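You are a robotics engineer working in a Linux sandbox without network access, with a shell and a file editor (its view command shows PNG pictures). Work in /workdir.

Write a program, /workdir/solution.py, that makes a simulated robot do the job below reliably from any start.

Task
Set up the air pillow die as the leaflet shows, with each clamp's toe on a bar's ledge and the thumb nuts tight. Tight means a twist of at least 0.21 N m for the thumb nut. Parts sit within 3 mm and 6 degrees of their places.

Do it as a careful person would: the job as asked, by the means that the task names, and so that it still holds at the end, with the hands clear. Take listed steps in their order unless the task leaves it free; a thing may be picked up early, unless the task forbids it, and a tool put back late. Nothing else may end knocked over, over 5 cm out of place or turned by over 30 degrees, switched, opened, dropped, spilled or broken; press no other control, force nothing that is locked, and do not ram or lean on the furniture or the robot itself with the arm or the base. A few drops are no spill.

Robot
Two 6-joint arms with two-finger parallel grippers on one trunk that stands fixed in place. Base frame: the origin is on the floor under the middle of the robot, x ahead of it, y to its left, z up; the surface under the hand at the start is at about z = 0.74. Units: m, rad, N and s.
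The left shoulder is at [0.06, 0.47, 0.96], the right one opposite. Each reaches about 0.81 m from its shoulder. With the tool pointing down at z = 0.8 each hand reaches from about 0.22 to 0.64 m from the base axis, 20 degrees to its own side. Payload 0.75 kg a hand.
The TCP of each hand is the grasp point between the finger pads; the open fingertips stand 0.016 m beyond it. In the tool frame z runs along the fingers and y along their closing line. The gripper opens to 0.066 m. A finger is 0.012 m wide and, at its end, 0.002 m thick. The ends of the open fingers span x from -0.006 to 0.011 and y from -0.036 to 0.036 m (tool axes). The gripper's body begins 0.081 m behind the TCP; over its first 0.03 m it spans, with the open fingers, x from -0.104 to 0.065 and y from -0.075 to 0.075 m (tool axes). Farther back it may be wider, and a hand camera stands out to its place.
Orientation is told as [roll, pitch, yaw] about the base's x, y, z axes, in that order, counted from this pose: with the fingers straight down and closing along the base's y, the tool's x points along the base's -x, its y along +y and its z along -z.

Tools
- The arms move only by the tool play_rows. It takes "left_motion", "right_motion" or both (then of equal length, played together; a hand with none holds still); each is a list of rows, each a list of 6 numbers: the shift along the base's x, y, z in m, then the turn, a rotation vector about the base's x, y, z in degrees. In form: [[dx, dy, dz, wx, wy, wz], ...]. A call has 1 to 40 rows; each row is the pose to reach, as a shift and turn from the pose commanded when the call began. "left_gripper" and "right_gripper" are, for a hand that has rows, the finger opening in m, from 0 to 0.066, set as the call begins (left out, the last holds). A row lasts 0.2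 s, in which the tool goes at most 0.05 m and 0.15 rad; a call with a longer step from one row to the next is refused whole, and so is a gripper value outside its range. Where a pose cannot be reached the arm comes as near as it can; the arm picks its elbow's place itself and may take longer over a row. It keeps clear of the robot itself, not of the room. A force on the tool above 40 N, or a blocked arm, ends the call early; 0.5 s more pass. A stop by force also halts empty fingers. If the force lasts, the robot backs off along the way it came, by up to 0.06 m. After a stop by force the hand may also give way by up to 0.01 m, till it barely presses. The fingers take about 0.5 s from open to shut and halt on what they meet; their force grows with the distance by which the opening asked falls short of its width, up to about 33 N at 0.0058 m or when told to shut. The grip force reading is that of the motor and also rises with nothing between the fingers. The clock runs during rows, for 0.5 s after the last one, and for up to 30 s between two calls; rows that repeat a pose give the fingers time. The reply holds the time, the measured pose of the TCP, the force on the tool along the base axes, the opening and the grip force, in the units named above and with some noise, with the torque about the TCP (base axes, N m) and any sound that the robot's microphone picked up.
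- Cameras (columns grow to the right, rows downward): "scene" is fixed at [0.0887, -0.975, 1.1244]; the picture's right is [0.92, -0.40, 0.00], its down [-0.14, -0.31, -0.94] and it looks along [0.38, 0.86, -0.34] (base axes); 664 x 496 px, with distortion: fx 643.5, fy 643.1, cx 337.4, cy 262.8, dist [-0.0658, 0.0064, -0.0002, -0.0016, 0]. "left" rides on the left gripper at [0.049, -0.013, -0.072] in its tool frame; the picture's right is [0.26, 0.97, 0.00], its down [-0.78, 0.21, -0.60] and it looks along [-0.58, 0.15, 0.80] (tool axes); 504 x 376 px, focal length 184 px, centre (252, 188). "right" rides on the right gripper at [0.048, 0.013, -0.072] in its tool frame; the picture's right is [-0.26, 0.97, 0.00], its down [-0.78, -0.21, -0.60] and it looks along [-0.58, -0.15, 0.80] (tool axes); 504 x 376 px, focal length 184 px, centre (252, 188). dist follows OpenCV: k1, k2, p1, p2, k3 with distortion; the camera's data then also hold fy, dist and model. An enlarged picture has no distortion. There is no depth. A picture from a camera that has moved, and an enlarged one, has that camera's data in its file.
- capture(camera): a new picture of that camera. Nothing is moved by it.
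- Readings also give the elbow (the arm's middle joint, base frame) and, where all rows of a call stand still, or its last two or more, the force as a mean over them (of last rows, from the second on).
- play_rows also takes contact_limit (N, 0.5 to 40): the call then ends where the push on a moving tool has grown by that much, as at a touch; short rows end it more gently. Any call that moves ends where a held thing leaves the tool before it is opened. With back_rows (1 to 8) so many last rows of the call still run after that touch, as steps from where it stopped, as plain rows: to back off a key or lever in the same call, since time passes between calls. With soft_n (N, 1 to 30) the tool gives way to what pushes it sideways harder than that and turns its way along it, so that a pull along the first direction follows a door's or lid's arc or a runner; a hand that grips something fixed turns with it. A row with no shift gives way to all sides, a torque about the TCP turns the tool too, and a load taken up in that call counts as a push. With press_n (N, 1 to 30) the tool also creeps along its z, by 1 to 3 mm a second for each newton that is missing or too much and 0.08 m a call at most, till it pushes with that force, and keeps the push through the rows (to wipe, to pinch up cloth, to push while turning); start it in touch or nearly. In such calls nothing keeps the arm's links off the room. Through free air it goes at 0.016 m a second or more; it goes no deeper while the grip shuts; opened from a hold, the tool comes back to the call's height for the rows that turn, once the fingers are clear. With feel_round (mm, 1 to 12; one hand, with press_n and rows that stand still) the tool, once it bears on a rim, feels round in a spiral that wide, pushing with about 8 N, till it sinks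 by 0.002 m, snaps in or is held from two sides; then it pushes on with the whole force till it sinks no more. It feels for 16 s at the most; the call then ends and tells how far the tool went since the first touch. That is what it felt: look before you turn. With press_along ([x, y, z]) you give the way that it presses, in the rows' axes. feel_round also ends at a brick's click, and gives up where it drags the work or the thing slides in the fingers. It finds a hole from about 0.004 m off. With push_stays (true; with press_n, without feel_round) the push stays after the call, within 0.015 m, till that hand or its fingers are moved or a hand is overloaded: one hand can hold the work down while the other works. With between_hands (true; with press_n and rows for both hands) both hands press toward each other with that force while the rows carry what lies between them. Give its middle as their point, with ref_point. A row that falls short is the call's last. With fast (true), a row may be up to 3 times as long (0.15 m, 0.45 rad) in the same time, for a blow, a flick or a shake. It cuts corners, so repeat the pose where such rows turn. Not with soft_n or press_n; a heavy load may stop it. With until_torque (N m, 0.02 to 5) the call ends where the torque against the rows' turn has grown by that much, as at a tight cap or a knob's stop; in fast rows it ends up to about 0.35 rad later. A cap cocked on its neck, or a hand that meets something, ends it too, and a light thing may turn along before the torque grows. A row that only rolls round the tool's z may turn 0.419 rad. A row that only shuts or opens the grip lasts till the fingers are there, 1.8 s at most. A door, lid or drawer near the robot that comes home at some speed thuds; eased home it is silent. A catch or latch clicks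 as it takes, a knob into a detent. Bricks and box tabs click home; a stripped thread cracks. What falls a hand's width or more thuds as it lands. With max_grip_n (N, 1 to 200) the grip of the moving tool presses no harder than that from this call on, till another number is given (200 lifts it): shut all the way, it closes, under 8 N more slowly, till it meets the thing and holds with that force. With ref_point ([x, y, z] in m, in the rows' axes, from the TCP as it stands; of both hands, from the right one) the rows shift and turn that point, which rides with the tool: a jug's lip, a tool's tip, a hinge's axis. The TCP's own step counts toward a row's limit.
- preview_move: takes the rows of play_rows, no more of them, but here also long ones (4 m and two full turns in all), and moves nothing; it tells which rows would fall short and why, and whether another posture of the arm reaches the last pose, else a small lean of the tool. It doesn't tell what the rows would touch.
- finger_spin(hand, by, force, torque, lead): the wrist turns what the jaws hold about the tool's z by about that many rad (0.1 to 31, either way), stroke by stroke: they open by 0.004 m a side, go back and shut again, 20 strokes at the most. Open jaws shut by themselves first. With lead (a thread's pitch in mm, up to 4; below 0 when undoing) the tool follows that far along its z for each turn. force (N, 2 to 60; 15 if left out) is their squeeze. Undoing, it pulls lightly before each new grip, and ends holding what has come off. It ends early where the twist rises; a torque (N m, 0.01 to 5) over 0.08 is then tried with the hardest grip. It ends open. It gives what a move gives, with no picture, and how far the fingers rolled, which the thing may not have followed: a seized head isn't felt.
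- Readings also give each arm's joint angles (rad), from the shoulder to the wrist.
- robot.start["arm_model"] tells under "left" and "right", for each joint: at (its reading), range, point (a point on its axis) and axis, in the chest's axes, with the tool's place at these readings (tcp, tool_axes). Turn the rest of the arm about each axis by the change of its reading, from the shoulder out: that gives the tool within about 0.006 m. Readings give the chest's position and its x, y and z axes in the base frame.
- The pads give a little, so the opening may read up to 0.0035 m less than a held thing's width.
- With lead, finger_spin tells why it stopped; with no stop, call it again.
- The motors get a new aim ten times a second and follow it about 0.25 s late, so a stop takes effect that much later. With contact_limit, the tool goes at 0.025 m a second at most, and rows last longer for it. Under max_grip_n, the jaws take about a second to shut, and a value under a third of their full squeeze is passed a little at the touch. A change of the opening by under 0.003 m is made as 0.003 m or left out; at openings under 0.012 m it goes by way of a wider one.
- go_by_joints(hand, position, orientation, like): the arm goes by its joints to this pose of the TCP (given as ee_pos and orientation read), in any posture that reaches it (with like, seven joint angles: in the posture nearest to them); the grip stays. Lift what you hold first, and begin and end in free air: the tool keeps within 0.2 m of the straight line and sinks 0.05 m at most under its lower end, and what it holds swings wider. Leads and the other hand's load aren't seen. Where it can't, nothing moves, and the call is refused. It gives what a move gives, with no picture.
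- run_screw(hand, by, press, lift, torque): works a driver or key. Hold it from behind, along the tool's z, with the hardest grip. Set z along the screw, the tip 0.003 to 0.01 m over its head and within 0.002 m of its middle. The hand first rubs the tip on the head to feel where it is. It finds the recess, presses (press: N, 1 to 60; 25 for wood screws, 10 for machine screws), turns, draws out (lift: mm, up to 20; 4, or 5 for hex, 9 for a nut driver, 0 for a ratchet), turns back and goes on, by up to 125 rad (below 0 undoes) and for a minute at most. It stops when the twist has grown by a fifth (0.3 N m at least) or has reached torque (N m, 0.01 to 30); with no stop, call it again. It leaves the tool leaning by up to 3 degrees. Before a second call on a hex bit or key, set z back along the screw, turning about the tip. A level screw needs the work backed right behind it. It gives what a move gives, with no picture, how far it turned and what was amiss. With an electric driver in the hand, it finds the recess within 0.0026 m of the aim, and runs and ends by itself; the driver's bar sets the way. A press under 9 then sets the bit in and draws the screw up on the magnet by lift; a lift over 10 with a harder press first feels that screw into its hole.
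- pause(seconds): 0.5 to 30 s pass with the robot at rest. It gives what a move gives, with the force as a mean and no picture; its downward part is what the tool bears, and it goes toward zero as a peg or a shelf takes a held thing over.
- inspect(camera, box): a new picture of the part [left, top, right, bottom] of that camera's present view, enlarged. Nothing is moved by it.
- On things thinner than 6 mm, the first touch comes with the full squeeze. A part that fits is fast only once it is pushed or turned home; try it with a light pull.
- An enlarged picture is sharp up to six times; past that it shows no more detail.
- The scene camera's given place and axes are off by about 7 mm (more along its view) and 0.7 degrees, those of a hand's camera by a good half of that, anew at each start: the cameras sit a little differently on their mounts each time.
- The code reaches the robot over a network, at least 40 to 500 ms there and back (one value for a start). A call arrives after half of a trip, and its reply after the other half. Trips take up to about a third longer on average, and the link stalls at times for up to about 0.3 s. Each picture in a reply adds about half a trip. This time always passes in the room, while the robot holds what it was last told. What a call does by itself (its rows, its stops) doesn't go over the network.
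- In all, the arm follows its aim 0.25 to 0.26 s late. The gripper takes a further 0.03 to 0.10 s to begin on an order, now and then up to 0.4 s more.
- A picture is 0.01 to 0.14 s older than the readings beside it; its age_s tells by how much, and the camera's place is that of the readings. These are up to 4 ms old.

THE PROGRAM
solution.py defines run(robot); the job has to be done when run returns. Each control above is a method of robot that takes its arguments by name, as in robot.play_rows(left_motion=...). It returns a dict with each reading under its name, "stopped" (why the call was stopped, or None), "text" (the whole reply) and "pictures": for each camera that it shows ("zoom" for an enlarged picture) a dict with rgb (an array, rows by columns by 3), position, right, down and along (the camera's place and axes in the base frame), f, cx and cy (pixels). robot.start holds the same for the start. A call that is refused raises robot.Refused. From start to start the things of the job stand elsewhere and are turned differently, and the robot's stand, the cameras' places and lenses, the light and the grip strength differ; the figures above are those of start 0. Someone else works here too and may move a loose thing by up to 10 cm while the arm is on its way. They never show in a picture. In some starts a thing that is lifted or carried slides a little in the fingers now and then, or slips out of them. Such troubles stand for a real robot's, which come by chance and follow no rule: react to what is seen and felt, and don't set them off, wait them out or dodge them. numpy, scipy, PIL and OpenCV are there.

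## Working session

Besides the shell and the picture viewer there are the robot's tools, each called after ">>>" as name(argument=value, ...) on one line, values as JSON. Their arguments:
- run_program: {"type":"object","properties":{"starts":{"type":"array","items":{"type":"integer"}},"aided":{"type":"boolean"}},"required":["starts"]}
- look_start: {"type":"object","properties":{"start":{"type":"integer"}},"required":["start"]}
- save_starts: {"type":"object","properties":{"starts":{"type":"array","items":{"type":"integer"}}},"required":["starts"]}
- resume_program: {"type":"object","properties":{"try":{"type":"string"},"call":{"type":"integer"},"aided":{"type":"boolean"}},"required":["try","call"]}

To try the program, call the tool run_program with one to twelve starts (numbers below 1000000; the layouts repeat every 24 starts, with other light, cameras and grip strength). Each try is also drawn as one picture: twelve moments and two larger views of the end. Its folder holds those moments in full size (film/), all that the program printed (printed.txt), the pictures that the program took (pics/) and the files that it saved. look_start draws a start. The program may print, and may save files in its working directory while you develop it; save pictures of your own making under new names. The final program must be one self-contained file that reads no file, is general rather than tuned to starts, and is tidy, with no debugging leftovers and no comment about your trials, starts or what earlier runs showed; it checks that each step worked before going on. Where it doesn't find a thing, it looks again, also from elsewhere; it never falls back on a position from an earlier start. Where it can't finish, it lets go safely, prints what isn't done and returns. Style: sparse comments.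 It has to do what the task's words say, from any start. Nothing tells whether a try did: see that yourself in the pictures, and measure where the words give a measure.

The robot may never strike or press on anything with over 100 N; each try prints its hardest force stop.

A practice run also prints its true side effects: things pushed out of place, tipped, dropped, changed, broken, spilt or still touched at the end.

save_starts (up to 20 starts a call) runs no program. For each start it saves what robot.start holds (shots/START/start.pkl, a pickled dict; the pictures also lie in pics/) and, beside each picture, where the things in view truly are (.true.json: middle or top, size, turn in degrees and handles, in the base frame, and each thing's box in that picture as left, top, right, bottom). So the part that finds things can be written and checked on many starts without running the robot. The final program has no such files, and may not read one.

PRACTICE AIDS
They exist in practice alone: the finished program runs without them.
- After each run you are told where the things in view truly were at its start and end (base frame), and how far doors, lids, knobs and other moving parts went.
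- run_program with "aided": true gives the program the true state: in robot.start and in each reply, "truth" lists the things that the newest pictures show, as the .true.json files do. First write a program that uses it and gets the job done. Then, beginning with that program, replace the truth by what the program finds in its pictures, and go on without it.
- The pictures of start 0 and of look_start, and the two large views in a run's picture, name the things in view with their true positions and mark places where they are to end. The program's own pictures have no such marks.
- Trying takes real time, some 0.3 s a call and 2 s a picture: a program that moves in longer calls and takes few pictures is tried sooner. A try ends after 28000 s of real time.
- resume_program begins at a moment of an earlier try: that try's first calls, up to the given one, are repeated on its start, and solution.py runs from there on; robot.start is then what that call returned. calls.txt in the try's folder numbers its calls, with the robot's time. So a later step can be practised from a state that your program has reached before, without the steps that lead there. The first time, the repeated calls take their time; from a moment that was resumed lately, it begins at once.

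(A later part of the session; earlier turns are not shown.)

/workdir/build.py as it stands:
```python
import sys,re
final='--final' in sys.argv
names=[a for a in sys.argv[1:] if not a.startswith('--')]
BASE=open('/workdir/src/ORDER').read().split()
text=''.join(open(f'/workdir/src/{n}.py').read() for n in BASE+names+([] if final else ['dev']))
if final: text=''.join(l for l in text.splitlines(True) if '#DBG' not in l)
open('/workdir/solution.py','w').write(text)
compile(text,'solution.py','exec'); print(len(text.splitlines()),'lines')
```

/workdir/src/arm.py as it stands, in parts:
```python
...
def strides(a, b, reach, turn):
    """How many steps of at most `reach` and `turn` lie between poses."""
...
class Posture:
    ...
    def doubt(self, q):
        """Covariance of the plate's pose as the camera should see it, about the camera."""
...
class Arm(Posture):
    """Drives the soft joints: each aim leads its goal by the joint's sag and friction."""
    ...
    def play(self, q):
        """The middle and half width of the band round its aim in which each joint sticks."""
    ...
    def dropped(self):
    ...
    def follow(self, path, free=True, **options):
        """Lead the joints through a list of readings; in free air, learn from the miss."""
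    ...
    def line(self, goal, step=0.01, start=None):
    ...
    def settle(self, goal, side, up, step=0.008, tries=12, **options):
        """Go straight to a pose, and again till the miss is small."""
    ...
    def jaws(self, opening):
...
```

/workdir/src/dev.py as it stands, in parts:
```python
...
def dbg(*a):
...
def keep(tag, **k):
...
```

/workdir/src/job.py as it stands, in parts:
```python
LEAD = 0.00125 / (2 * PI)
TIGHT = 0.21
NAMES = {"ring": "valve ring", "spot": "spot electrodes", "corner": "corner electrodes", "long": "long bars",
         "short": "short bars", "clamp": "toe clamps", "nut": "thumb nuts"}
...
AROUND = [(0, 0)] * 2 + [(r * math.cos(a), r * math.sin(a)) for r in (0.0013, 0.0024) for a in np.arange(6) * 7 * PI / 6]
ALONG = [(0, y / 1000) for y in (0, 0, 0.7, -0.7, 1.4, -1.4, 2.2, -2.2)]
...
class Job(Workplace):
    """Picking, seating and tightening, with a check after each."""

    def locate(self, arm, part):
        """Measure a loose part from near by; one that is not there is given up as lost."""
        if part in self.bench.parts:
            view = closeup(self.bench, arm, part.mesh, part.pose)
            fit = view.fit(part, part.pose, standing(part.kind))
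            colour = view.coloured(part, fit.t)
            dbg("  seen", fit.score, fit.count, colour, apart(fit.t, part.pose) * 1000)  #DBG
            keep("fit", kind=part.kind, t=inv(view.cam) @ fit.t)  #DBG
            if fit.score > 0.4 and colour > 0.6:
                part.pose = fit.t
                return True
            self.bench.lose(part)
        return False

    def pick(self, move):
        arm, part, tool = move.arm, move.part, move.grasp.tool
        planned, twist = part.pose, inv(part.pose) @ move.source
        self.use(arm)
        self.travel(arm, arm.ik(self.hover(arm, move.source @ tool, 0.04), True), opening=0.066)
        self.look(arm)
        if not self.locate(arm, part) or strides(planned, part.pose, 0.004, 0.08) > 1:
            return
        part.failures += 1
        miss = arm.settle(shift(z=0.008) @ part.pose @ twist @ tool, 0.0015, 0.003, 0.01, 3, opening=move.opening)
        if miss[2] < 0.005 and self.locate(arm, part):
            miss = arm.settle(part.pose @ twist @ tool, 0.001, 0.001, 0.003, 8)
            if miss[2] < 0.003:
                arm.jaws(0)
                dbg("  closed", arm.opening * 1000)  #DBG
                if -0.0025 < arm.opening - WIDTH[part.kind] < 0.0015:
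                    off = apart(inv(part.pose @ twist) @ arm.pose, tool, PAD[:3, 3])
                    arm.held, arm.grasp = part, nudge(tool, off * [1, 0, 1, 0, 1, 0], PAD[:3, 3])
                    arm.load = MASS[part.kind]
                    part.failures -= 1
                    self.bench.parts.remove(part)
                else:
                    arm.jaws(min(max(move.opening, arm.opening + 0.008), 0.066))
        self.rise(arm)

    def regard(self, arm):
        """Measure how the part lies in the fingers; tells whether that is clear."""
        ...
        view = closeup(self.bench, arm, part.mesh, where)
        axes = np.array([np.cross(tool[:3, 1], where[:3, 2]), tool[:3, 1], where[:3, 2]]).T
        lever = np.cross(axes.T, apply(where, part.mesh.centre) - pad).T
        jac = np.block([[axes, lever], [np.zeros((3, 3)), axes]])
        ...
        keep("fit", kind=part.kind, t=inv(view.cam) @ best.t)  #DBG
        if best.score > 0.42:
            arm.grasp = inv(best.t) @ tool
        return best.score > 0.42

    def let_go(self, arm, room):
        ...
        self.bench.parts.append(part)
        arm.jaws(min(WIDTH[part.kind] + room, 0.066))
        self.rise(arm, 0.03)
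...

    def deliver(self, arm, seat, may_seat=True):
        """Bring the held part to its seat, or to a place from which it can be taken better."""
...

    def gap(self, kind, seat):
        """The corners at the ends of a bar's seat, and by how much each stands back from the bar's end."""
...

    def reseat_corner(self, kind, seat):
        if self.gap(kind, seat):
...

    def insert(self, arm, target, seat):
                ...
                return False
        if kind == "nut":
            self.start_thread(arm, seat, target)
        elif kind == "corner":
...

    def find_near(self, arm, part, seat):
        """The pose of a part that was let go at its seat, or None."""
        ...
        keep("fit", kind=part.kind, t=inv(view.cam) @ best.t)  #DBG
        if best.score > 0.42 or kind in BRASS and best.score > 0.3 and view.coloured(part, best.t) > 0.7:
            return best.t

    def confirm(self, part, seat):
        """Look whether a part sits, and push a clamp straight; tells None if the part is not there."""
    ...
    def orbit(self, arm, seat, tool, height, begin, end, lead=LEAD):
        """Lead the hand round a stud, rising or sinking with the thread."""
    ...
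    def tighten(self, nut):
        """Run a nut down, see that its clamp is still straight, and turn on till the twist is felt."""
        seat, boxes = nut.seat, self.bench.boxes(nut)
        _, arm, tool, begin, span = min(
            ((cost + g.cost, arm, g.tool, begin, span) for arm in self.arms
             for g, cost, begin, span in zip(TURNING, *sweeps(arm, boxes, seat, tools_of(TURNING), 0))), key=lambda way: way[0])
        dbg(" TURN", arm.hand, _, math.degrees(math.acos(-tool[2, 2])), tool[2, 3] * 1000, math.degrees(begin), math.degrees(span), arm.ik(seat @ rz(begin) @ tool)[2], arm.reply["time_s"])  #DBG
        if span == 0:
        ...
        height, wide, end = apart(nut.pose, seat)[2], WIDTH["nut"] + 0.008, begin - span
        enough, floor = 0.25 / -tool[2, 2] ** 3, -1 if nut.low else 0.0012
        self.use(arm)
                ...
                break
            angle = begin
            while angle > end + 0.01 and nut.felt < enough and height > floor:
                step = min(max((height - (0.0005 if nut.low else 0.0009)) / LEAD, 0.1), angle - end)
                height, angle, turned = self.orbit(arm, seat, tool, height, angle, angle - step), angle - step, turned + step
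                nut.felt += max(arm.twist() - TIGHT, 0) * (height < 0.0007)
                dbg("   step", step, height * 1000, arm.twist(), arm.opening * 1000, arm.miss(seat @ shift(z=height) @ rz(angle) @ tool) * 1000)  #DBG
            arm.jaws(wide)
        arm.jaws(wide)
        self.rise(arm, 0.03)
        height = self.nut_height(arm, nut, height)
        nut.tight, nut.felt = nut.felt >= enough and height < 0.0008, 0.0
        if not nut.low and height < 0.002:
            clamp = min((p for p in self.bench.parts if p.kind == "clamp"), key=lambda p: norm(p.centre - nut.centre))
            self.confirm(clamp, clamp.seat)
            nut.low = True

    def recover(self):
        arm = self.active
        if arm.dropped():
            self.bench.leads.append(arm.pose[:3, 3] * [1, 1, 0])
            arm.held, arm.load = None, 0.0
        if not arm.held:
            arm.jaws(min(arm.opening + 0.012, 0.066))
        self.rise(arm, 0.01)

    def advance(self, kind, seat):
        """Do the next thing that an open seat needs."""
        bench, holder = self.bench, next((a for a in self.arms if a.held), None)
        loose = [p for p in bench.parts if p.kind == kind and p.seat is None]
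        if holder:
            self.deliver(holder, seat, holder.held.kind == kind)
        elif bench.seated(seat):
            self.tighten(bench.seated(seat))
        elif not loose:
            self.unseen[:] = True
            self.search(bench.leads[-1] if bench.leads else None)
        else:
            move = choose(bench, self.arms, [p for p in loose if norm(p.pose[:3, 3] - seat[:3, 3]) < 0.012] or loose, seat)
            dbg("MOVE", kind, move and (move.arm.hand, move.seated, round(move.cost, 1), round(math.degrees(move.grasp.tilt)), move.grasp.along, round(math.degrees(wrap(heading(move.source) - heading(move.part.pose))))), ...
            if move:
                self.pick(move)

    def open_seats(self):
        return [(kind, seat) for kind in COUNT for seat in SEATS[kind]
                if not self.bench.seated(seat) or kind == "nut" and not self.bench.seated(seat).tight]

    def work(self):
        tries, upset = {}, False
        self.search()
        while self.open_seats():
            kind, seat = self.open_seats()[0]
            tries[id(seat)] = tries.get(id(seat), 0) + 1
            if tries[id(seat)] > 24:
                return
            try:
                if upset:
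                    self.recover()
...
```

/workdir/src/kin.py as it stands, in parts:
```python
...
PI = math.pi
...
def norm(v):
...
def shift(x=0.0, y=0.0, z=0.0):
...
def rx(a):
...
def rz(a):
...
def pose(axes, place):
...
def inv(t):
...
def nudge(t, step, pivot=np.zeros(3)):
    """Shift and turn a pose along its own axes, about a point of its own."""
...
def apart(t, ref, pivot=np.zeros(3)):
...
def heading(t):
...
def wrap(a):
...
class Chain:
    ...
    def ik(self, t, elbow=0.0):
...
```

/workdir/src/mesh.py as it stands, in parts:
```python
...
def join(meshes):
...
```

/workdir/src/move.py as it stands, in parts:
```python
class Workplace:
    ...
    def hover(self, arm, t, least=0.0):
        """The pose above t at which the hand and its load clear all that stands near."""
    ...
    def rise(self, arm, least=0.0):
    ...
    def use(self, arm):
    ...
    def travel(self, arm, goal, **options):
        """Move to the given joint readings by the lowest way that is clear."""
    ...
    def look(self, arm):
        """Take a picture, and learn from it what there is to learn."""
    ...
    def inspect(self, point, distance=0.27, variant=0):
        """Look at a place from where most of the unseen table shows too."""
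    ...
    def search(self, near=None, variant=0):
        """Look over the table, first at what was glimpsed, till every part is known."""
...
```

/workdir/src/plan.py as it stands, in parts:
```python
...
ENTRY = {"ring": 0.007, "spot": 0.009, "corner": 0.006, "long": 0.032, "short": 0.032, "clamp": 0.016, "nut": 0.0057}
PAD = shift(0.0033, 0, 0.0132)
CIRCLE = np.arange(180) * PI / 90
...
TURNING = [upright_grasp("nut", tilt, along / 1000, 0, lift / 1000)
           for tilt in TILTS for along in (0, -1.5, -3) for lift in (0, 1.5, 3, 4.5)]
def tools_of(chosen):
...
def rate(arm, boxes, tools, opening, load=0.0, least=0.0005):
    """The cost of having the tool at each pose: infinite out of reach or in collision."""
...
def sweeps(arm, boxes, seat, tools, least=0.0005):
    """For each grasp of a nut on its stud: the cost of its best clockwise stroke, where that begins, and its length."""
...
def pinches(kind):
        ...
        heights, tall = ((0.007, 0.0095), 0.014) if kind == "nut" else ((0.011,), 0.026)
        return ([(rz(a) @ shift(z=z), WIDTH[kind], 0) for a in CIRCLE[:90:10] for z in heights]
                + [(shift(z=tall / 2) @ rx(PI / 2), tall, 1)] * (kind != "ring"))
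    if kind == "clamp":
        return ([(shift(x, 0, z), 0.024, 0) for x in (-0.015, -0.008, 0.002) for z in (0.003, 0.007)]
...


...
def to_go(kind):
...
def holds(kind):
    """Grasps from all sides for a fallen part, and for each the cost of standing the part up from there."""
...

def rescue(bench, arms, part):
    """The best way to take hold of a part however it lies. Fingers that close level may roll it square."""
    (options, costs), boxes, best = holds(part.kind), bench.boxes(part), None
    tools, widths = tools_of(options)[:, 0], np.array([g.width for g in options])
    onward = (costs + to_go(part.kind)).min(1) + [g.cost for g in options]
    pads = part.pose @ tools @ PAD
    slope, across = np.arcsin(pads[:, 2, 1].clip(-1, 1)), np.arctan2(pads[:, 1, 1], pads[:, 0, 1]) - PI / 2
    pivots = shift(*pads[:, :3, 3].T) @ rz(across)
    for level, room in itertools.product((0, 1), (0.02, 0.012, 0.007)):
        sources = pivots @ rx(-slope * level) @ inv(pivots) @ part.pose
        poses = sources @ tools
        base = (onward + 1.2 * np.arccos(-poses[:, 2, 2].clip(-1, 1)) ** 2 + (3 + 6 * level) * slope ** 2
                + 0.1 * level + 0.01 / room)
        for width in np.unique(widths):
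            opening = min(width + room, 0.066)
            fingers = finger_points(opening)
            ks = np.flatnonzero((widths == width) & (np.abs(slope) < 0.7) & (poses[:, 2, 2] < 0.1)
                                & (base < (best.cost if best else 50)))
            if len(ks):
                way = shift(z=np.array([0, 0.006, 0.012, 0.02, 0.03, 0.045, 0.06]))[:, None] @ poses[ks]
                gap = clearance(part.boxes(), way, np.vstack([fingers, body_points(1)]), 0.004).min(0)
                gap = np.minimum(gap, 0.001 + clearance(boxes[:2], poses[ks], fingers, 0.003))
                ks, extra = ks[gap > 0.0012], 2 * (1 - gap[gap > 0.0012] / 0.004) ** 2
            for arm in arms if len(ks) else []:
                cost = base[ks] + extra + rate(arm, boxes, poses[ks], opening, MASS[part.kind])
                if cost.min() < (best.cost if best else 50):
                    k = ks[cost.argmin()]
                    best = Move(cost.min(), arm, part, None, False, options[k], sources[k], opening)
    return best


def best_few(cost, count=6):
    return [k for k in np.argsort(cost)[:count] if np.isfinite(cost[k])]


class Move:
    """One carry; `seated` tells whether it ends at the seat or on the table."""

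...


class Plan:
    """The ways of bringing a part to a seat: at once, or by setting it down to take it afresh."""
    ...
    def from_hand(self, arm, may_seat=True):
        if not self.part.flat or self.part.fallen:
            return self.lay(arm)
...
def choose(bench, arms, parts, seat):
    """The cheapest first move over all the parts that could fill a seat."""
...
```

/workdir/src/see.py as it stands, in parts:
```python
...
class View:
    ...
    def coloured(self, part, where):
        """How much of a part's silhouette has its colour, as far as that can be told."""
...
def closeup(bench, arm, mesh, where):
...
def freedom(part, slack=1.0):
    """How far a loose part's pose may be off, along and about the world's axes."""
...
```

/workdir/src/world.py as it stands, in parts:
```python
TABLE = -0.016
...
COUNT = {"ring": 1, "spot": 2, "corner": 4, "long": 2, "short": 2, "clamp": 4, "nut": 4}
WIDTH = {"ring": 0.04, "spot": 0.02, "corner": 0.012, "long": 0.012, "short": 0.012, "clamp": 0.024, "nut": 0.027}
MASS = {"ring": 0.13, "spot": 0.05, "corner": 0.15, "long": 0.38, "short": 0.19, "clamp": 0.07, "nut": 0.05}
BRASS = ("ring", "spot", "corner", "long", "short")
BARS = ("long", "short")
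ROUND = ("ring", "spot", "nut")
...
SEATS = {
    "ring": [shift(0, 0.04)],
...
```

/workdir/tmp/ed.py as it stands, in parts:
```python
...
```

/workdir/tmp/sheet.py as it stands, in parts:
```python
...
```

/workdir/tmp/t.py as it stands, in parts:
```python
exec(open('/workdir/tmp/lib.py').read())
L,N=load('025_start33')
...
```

```bash
cd /workdir; cat > tmp/t1.py <<'E'
import sys; sys.path.insert(0,'/workdir/tmp')
from ed import *
sub('plan','''        return ([(rz(a) @ shift(z=z), WIDTH[kind], 0) for a in CIRCLE[:90:10] for z in heights]
                + [(shift(z=tall / 2) @ rx(PI / 2), tall, 1)] * (kind != "ring"))
''','''        return [(shift(z=z), WIDTH[kind], 0) for z in heights] + [(shift(z=tall / 2) @ rx(PI / 2), tall, 1)] * (kind != "ring")
''')
cut('plan','def rescue(','def best_few(','''def rescue(bench, arms, part):
    """The best way to take hold of a part however it lies. Fingers that close level may roll it square."""
    (options, costs), boxes = holds(part.kind), bench.boxes(part)
    spins = CIRCLE[::5] if part.kind in ROUND else [0]
    spin_, level, which = (a.ravel() for a in np.meshgrid(spins, (0, 1), range(len(options))))
    sources, tools = part.pose @ rz(spin_), tools_of(options)[which, 0]
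    pads = sources @ tools @ PAD
    slope = np.arcsin(pads[:, 2, 1].clip(-1, 1))
    pivots = shift(*pads[:, :3, 3].T) @ rz(np.arctan2(-pads[:, 0, 1], pads[:, 1, 1]))
    sources = pivots @ rx(-slope * level) @ inv(pivots) @ sources
    poses, widths = sources @ tools, np.array([g.width for g in options])[which]
    base = ((costs + to_go(part.kind)).min(1) + [g.cost for g in options])[which] + 0.1 * level
    base += 1.2 * np.arccos(-poses[:, 2, 2].clip(-1, 1)) ** 2 + (3 + 6 * level) * slope ** 2
    order = [k for k in np.argsort(base) if abs(slope[k]) < 0.7 and poses[k, 2, 2] < 0.1]
    descent, best = shift(z=np.array([[0], [6], [12], [20], [30], [45], [60]]) / 1000), Move(50, None, part, None, False)
    for batch in np.array_split(order, len(order) // 200 + 1):
        for width, room in itertools.product(np.unique(widths[batch]), (0.02, 0.012, 0.007)):
            ks, opening = batch[(widths[batch] == width) & (base[batch] < best.cost)], min(width + room, 0.066)
            if len(ks):
                cloud = np.vstack([finger_points(opening), body_points(1)])
                gap = np.minimum(clearance(part.boxes(), descent @ poses[ks], cloud, 0.004).min(0),
                                 clearance(boxes[:2], poses[ks], cloud, 0.003) + 0.001)
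                extra = np.where(gap > 0.0012, 2 * (1 - gap / 0.004) ** 2, np.inf) + 0.01 / room
                for arm in arms:
                    cost = base[ks] + extra + rate(arm, boxes, poses[ks], opening, MASS[part.kind])
                    if cost.min() < best.cost:
                        k = ks[cost.argmin()]
                        best = Move(cost.min(), arm, part, None, False, options[which[k]], sources[k], opening)
    return best if best.arm else None


''')
sub('plan','spin_, level, which','turn, level, which'); sub('plan','rz(spin_)','rz(turn)')
# job
cut('job','    def locate(self','    def regard(self','''    def locate(self, arm, part):
        """Measure a loose part from near by; one that is not there is given up as lost."""
        if part in self.bench.parts:
            view = closeup(self.bench, arm, part.mesh, part.pose)
            fit = view.fit(part, part.pose, freedom(part, 0.4))
            colour = view.coloured(part, fit.t)
            dbg("  seen", fit.score, fit.count, colour, apart(fit.t, part.pose) * 1000)  #DBG
            keep("fit", kind=part.kind, t=inv(view.cam) @ fit.t)  #DBG
            if fit.score > 0.4 and colour > (0.6 if fit.score < 0.65 else 0.3):
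                part.pose = fit.t
                return True
            self.bench.lose(part)
        return False

    def pick(self, move):
        arm, part, tool = move.arm, move.part, move.grasp.tool
        planned, twist = part.pose, inv(part.pose) @ move.source
        self.use(arm)
        self.travel(arm, arm.ik(self.hover(arm, move.source @ tool, 0.04), True), opening=0.066)
        self.look(arm)
        if not self.locate(arm, part) or strides(planned, part.pose, 0.004, 0.08) > 1:
            return
        part.failures += 1
        miss = arm.settle(shift(z=0.008) @ part.pose @ twist @ tool, 0.0015, 0.003, 0.01, 3, opening=move.opening)
        if miss[2] < 0.005 and self.locate(arm, part):
            miss = arm.settle(part.pose @ twist @ tool, 0.001, 0.001, 0.003, 8)
            if miss[2] < 0.003:
                arm.jaws(0)
                dbg("  closed", arm.opening * 1000, move.grasp.width * 1000)  #DBG
                if -0.0025 < arm.opening - move.grasp.width < 0.0015:
                    off = apart(inv(part.pose @ twist) @ arm.pose, tool, PAD[:3, 3])
                    arm.held, arm.grasp = part, nudge(tool, off * [1, 0, 1, 0, 1, 0], PAD[:3, 3])
                    arm.load = MASS[part.kind]
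                    part.failures -= 1
                    self.bench.parts.remove(part)
                else:
                    arm.jaws(min(max(move.opening, arm.opening + 0.008), 0.066))
        self.rise(arm)

''')
sub('job','''        axes = np.array([np.cross(tool[:3, 1], where[:3, 2]), tool[:3, 1], where[:3, 2]]).T
''','''        ahead = np.cross(tool[:3, 1], [0, 0, 1])
        axes = np.array([ahead / norm(ahead), tool[:3, 1], np.cross(ahead, tool[:3, 1]) / norm(ahead)]).T
''')
sub('job','arm.jaws(min(WIDTH[part.kind] + room, 0.066))','arm.jaws(min(arm.opening + room, 0.066))')
cut('job','    def deliver(self','    def gap(self','''    def set_down(self, arm, target):
        part = arm.held
        arm.settle(shift(z=0.006) @ target @ arm.grasp, 0.002, 0.003, tries=2)
        arm.follow(arm.line(shift(z=-0.0015) @ target @ arm.grasp, 0.003), False)
        sure = part.flat and not part.fallen and target[2, 2] > 0.999
        self.let_go(arm, 0.012).pose = target
        if not sure:
            self.bench.lose(part)

    def deliver(self, arm, seat, may_seat=True):
        """Bring the held part to its seat, or to a place from which it can be taken better."""
        part = arm.held
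        self.rise(arm)
        may_seat &= self.regard(arm)
        grasp, move = arm.grasp, Plan(self.bench, self.arms, part, seat).from_hand(arm, may_seat)
        if move is None:
            move = Move(0, arm, part, part.pose, False)
        dbg(" PUT", move.seated, move.cost, apart(move.target, seat) * 1000 if move.seated else (move.target[:3, 3] * 1000, move.target[2, :3]))  #DBG
        self.travel(arm, arm.ik(self.hover(arm, move.target @ arm.grasp), True))
        self.look(arm)
        self.regard(arm)
        if strides(grasp, arm.grasp, 0.003, 0.08) > 1:
            return
        if not move.seated:
            if clearance(self.bench.boxes()[2:], move.target, part_points(part)) > 0.002 or move.target is part.pose:
                self.set_down(arm, move.target)
        elif self.insert(arm, move.target, seat):
            self.let_go(arm, 0.0085 if part.kind == "nut" else 0.0065)
            part.seat = seat
            self.check(part)
        else:
            part.failures += 1
            self.blame(part, seat)
            self.deliver(arm, seat, False)

    def check(self, part):
        """Leave a part counted as seated only if it is seen to sit."""
        sitting, part.doubted = self.confirm(part, part.seat), False
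        if not sitting:
            part.seat, part.flat, part.failures = None, False, part.failures + 1
        if sitting is None:
            self.bench.lose(part)

''')
cut('job','    def reseat_corner(self','        if kind == "nut":\n            self.start_thread','''    def blame(self, part, seat):
        """After a part has not gone in, look again at its neighbours; give a bar more room if it needs it."""
        gap = self.gap(part.kind, seat)
        self.bench.doubt(seat[:3, 3], 0.065)
        if gap and (sum(room for _, room in gap) < 0.0004 or part.failures % 3 == 0):
            min(gap, key=lambda item: item[1])[0].seat = None

    def insert(self, arm, target, seat):
        """Lower the held part past each edge that can stop it."""
        kind, gap = arm.held.kind, self.gap(arm.held.kind, seat)
        if len(gap) == 2:
            dbg("  gap", gap[0][1] * 1000, gap[1][1] * 1000)  #DBG
            target = target @ shift(y=(gap[1][1] - gap[0][1]) / 2)
        leaning = kind in BARS and abs(apart(target, seat)[4]) > 0.07
        gates = [(ENTRY[kind] - target[2, 3] + seat[2, 3], ALONG if kind in BARS else AROUND)]
        for gate, offsets in gates + [(ENTRY["corner"], AROUND[:8])] * (kind in BARS):
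            depth, height, grasp = max(gate - 0.011, -0.002), gate, arm.grasp
            for k, offset in enumerate(offsets):
                aim = target @ shift(*offset)
                if k:
                    arm.follow(arm.line(shift(z=max(gate, height) + 0.004) @ aim @ arm.grasp, 0.004))
                    if k % 4 == 1 or kind in BARS:
                        self.look(arm)
                        self.regard(arm)
                    if strides(grasp, arm.grasp, 0.004, 0.1) > 1 or k > 2 and height > gate + 0.004:
                        return False
                goal = aim @ arm.grasp
                arm.settle(shift(z=max(gate, height) + 0.004) @ goal, 0.0006, 0.0025, tries=8)
                for press in (0, 0.003):
                    arm.follow(arm.line(shift(z=depth - press) @ goal, 0.003), False)
                    height = arm.miss(goal)[2]
                    dbg("  down", k, gate * 1000, arm.miss(goal) * 1000)  #DBG
                    if height < min(depth + 0.004, gate - 0.001) or height > gate + 0.004:
                        break
                if height < max(gate - 0.0035, 0.002):
                    target = aim
                    break
            else:
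                return False
            if gate > 0.02 and (not self.regard(arm) or strides(grasp, arm.grasp, 0.004, 0.1) > 1):
                return False
        if leaning:
            return self.tuck(arm, target, seat)
''')
sub('job','''    def find_near(self''','''    def tuck(self, arm, target, seat):
        """Draw a leaning bar's foot toward its low side, so that the high side comes off the groove's rim."""
        low = seat[:3, 0] * np.sign(apart(target, seat)[4])
        for pull in (0.002, 0.003, 0.004):
            goal = shift(*low * pull) @ target @ arm.grasp
            arm.follow(arm.line(shift(z=0.001) @ goal, 0.002) + arm.line(shift(z=-0.002) @ goal, 0.002, goal), False)
            dbg("  tuck", arm.miss(target @ arm.grasp) * 1000)  #DBG
            if arm.miss(goal)[2] < 0.0012:
                break
        return True

    def find_near(self''')
sub('job','''        if best.score > 0.42 or kind in BRASS and best.score > 0.3 and view.coloured(part, best.t) > 0.7:
''','''        if best.score > 0.42:
''')
cut('job','        seat, boxes = nut.seat, self.bench.boxes(nut)','        dbg(" TURN"','''        seat, boxes = nut.seat, self.bench.boxes(nut)
        _, arm, tool, begin, span = min(
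            ((cost + g.cost * (1 + nut.low), arm, g.tool, begin, span) for arm in self.arms
             for g, cost, begin, span in zip(TURNING, *sweeps(arm, boxes, seat, tools_of(TURNING), -0.001))), key=lambda way: way[0])
''')
sub('job','enough, floor = 0.25 / -tool[2, 2] ** 3,','enough, floor = 0.25 / tool[2, 2] ** 2,')
cut('job','            angle = begin\n','        arm.jaws(wide)\n        self.rise','''            angle = begin
            while angle > end + 0.01 and nut.felt < enough and height > floor:
                step = min(max((height - (0.0005 if nut.low else 0.0009)) / LEAD, 0.1), angle - end)
                try:
                    height, angle, turned = self.orbit(arm, seat, tool, height, angle, angle - step), angle - step, turned + step
                except Upset:
                    # Fingers slide off a nut that will turn no further.
                    nut.felt += 0.15 * (height < 0.0005 and arm.opening < 0.007)
                    raise
                nut.felt += max(arm.twist() - TIGHT, 0) * (height < 0.0007)
                dbg("   step", step, height * 1000, arm.twist(), arm.opening * 1000, arm.miss(seat @ shift(z=height) @ rz(angle) @ tool) * 1000)  #DBG
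                if abs(arm.opening - WIDTH["nut"]) > 0.0015:
                    break
            arm.jaws(wide)
''')
cut('job','    def recover(self):',None,'''    def recover(self):
        arm = self.active
        if arm.dropped():
            arm.held.pose = shift(*arm.pose[:2, 3])
            self.bench.lose(arm.held)
            self.bench.doubt(arm.pose[:3, 3], 0.06)
            arm.held, arm.load = None, 0.0
        if not arm.held:
            arm.jaws(min(arm.opening + 0.012, 0.066))
        self.rise(arm, 0.01)

    def find(self, kind):
        """Search from ever nearer till a part of this kind, or whatever was mislaid, is found."""
        bench = self.bench
        for variant in range(3):
            self.search(bench.last_seen if bench.mislaid else None, variant)
            if not bench.mislaid and any(p.kind == kind and p.seat is None for p in bench.parts):
                break
            bench.mislaid |= {kind} & set(bench.missing())
            if not bench.mislaid:
                break
        bench.last_seen = None

    def next_move(self, kind, seat):
        """What has fallen or lies on the plate is taken first."""
        bench = self.bench
        loose = [p for p in bench.parts if p.kind == kind and p.seat is None]
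        astray = [p for p in loose if p.fallen or not p.flat or bench.level(p.centre) > TABLE]
        for part in sorted(astray, key=lambda p: (p.failures // 4, norm(p.pose[:3, 3] - seat[:3, 3]))):
            move = (not part.fallen and choose(bench, self.arms, [part], seat)) or rescue(bench, self.arms, part)
            if move:
                return move
        return choose(bench, self.arms, [p for p in loose if p not in astray], seat)

    def advance(self, kind, seat):
        """Do the next thing that an open seat needs; tells whether there is one."""
        bench, holder = self.bench, next((a for a in self.arms if a.held), None)
        doubted = [p for p in bench.parts if p.doubted and p.seat is not None]
        if holder:
            self.deliver(holder, seat, holder.held.kind == kind)
        elif bench.mislaid and bench.last_seen is not None:
            self.find(kind)
        elif doubted:
            self.inspect(doubted[0].centre, 0.18)
            self.check(doubted[0])
        elif bench.seated(seat):
            self.tighten(bench.seated(seat))
        else:
            move = self.next_move(kind, seat)
            dbg("MOVE", kind, move and (move.arm.hand, move.seated, round(move.cost, 1), round(math.degrees(math.acos(-(move.source @ move.grasp.tool)[2, 2]))), move.grasp.width, round(math.degrees(wrap(heading(move.source) - heading(move.part.pose))))), move and move.part.centre * 1000, seat[:3, 3] * 1000, self.active.reply["time_s"])  #DBG
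            if move is None:
                self.find(kind)
                return self.next_move(kind, seat) is not None
            self.pick(move)
        return True

    def open_seats(self):
        return [(kind, seat) for kind in COUNT for seat in SEATS[kind]
                if not self.bench.seated(seat) or kind == "nut" and not self.bench.seated(seat).tight]

    def work(self):
        tries, upset = {}, False
        self.search()
        while self.open_seats():
            kind, seat = self.open_seats()[0]
            tries[id(seat)] = tries.get(id(seat), 0) + 1
            try:
                if upset:
                    self.recover()
                upset = False
                if tries[id(seat)] > 50 or not self.advance(kind, seat):
                    return
            except Upset as why:
                dbg("UPSET", why)  #DBG
                upset = True

    def finish(self):
        for arm in self.arms:
            if arm.held:
                self.deliver(arm, SEATS[arm.held.kind][0], False)
        self.use(None)


def run(robot):
    job = Job(robot)
    if job.begin():
        job.work()
    job.finish()
    undone = dict.fromkeys(NAMES[kind] for kind, _ in job.open_seats())
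    print("Not done: " + ", ".join(undone) + "." if undone else "The die is set up and its nuts are tight.")
    dbg("END", job.arms[0].reply["time_s"], job.arms[1].reply["time_s"])  #DBG
''')
E
python tmp/t1.py; sed -n '/def insert/,/def tuck/p' src/job.py; python build.py job
```

```text
    def insert(self, arm, target, seat):
        """Lower the held part past each edge that can stop it."""
        kind, gap = arm.held.kind, self.gap(arm.held.kind, seat)
        if len(gap) == 2:
            dbg("  gap", gap[0][1] * 1000, gap[1][1] * 1000)  #DBG
            target = target @ shift(y=(gap[1][1] - gap[0][1]) / 2)
        leaning = kind in BARS and abs(apart(target, seat)[4]) > 0.07
        gates = [(ENTRY[kind] - target[2, 3] + seat[2, 3], ALONG if kind in BARS else AROUND)]
        for gate, offsets in gates + [(ENTRY["corner"], AROUND[:8])] * (kind in BARS):
            depth, height, grasp = max(gate - 0.011, -0.002), gate, arm.grasp
            for k, offset in enumerate(offsets):
                aim = target @ shift(*offset)
                if k:
                    arm.follow(arm.line(shift(z=max(gate, height) + 0.004) @ aim @ arm.grasp, 0.004))
                    if k % 4 == 1 or kind in BARS:
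                        self.look(arm)
                        self.regard(arm)
                    if strides(grasp, arm.grasp, 0.004, 0.1) > 1 or k > 2 and height > gate + 0.004:
                        return False
                goal = aim @ arm.grasp
                arm.settle(shift(z=max(gate, height) + 0.004) @ goal, 0.0006, 0.0025, tries=8)
                for press in (0, 0.003):
                    arm.follow(arm.line(shift(z=depth - press) @ goal, 0.003), False)
                    height = arm.miss(goal)[2]
                    dbg("  down", k, gate * 1000, arm.miss(goal) * 1000)  #DBG
                    if height < min(depth + 0.004, gate - 0.001) or height > gate + 0.004:
                        break
                if height < max(gate - 0.0035, 0.002):
                    target = aim
                    break
            else:
                return False
            if gate > 0.02 and (not self.regard(arm) or strides(grasp, arm.grasp, 0.004, 0.1) > 1):
                return False
        if leaning:
            return self.tuck(arm, target, seat)
        if kind == "nut":
            self.start_thread(arm, seat, target)
        elif kind == "corner":
            for _ in range(5):
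                along = apart(arm.pose @ inv(arm.grasp), seat)[1]
                dbg("  along", along * 1000)  #DBG
                if abs(along) < 0.0004:
                    break
                arm.follow(arm.line(shift(z=0.001) @ seat @ arm.grasp, 0.003), False)
        elif depth > 0:
            arm.follow(arm.line(shift(z=-0.001) @ goal, 0.003), False)
        return True

    def tuck(self, arm, target, seat):
2147 lines
```

```bash
cd /workdir; cat > tmp/t1.py <<'E'
import sys; sys.path.insert(0,'/workdir/tmp')
from ed import *
sub('job','if height < min(depth + 0.004, gate - 0.001) or','if height < max(min(depth + 0.004, gate - 0.004), 0.001) or')
sub('job','''            if gate > 0.02 and (not self.regard(arm) or strides(grasp, arm.grasp, 0.004, 0.1) > 1):
''','''            if gate > 0.02 and self.regard(arm) and strides(grasp, arm.grasp, 0.004, 0.1) > 1:
''')
sub('job','''        leaning = kind in BARS and abs(apart(target, seat)[4]) > 0.07
''','')
sub('job','''        if leaning:
            return self.tuck(arm, target, seat)
        if kind == "nut":
''','''        if kind in BARS and abs(apart(target, seat)[4]) > 0.07:
            self.tuck(arm, target, seat)
        elif kind == "nut":
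''')
sub('job','''                break
        return True

    def find_near''','''                break

    def find_near''')
cut('job','    def find(self, kind):','    def next_move(','''    def find(self, kind):
        """Search from ever nearer till what was mislaid, or is missing of this kind, is found."""
        bench = self.bench
        bench.mislaid |= {kind} & set(bench.missing())
        for variant in range(3):
            self.search(np.zeros(3) if bench.last_seen is None else bench.last_seen, variant)
        bench.last_seen = None

''')
sub('job','''                    part.failures -= 1
''','''                    part.failures, part.flat = part.failures - 1, move.target is not None
''')
sub('job','''        sure = part.flat and not part.fallen and target[2, 2] > 0.999
        self.let_go(arm, 0.012).pose = target
        if not sure:
''','''        self.let_go(arm, 0.012).pose = target
        if not part.flat or target[2, 2] < 0.999:
''')
sub('plan','if not self.part.flat or self.part.fallen:','if not self.part.flat:')
sub('plan','''    """One carry; `seated` tells whether it ends at the seat or on the table."""''','''    """One carry; `seated` tells whether it ends at the seat or on the table. A fallen part's has no target yet."""''')
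E
python tmp/t1.py; cat > tmp/t.py <<'E'
exec(open('/workdir/tmp/lib.py').read())
for run in ('025_start27','025_start29','025_start33','025_start46','025_start26'):
    L,N=load(run)
    class R: start=L[0][2]
    A={h:Arm(R,h,np.eye(4)) for h in('left','right')}; out=[]
    for n in N:
        if n['tag']=='follow':
            a=A[n['hand']]; a.load=n['load']; out.append(n['goal']-n['aim']-a.play(n['goal'])[0])
    out=np.abs(out)*1000; print(run,np.percentile(out,90,axis=0),np.percentile(out,99,axis=0),out.max(0))
E
python tmp/t.py
```

```text
025_start27 [1.93 5.6  8.82 1.93 6.94 4.15] [ 5.3  16.33 10.03  3.73  7.73  6.39] [ 6.01 20.02 10.03  4.23  9.94  7.52]
025_start29 [1.68 5.14 8.37 2.98 3.92 3.07] [ 2.26  6.52 14.1   3.78  6.87  3.89] [ 2.35  6.86 14.21  3.8   6.87  5.1 ]
025_start33 [ 1.72  6.53 11.75  4.43  4.41  5.74] [ 2.12  7.57 13.61  5.47  5.47  7.14] [ 2.25  8.16 14.3   5.95  5.56  7.85]
025_start46 [1.38 3.08 7.73 2.46 6.13 2.11] [1.85 4.51 9.59 3.21 7.73 3.31] [ 2.09  5.55 10.52  3.76  9.03  3.67]
025_start26 [13.51 53.19 14.57 23.58 12.71  8.55] [16.08 67.44 18.94 24.72 28.53 11.5 ] [ 16.2  185.21  18.95  25.51  72.16  11.89]
```

```bash
cd /workdir && ls src tmp runs | head -150 && wc -l src/*.py && cat build.py
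```

```text
runs:
002_start0
004_start0
005_start0
005_start24
006_start0
007_start0
008_start1
008_start9
009_start9
010_start9
011_start9
012_start1
012_start17
012_start2
012_start9
013_start1
013_start17
013_start22
013_start5
014_start1
014_start7
015_start1
016_start1
017_start1
018_start1
019_start9
020_start1
020_start22
020_start8
021_start22
022_start22
023_start22
024_start22
025_start26
025_start27
025_start28
025_start29
025_start30
025_start33
025_start37
025_start38
025_start41
025_start43
025_start46
025_start48

src:
ORDER
arm.py
dev.py
e0.py
e1.py
e10.py
e2.py
e3.py
e4.py
e5.py
e6.py
e7.py
e8.py
e9.py
exp_base.py
job.py
kin.py
mesh.py
models.py
move.py
nojob.py
plan.py
see.py
state.py
vis.py
world.py

tmp:
a.png
b.png
ba.py
bench0.pkl
bench1.pkl
bench10.pkl
bench11.pkl
bench12.pkl
bench13.pkl
bench14.pkl
bench15.pkl
bench16.pkl
bench17.pkl
bench18.pkl
bench19.pkl
bench2.pkl
bench20.pkl
bench21.pkl
bench22.pkl
bench23.pkl
bench3.pkl
bench4.pkl
bench5.pkl
bench6.pkl
bench7.pkl
bench8.pkl
bench9.pkl
c.png
cal.pkl
d.png
downs.py
ed.py
edit.py
err.pkl
ev.sh
fake.py
far.py
far2.py
far3.py
far4.py
fing.pkl
fing.py
k.py
layouts.pkl
lib.py
m0.png
m1.png
models0.py
mont.py
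nutplot.py
plate_ba.pkl
plate_ba2.pkl
plate_ba3.pkl
plate_init.pkl
plates.pkl
plates.py
s1.txt
s2.txt
seated_020_start1.pkl
seated_020_start8.pkl
sheet.py
slides.py
snap.py
study.py
t.py
t1.py
t2.py
t3.py
top.png
top.py
views.pkl
why.py
zs.py
   231 src/arm.py
    62 src/dev.py
    18 src/e0.py
    19 src/e1.py
    34 src/e10.py
    52 src/e2.py
    35 src/e3.py
    13 src/e4.py
     7 src/e5.py
    84 src/e6.py
    85 src/e7.py
    92 src/e8.py
    71 src/e9.py
    42 src/exp_base.py
   423 src/job.py
   135 src/kin.py
    64 src/mesh.py
    73 src/models.py
   168 src/move.py
     0 src/nojob.py
   338 src/plan.py
   257 src/see.py
     9 src/state.py
   206 src/vis.py
   183 src/world.py
  2701 total
import sys,re
final='--final' in sys.argv
names=[a for a in sys.argv[1:] if not a.startswith('--')]
BASE=open('/workdir/src/ORDER').read().split()
text=''.join(open(f'/workdir/src/{n}.py').read() for n in BASE+names+([] if final else ['dev']))
if final: text=''.join(l for l in text.splitlines(True) if '#DBG' not in l)
open('/workdir/solution.py','w').write(text)
compile(text,'solution.py','exec'); print(len(text.splitlines()),'lines')
```

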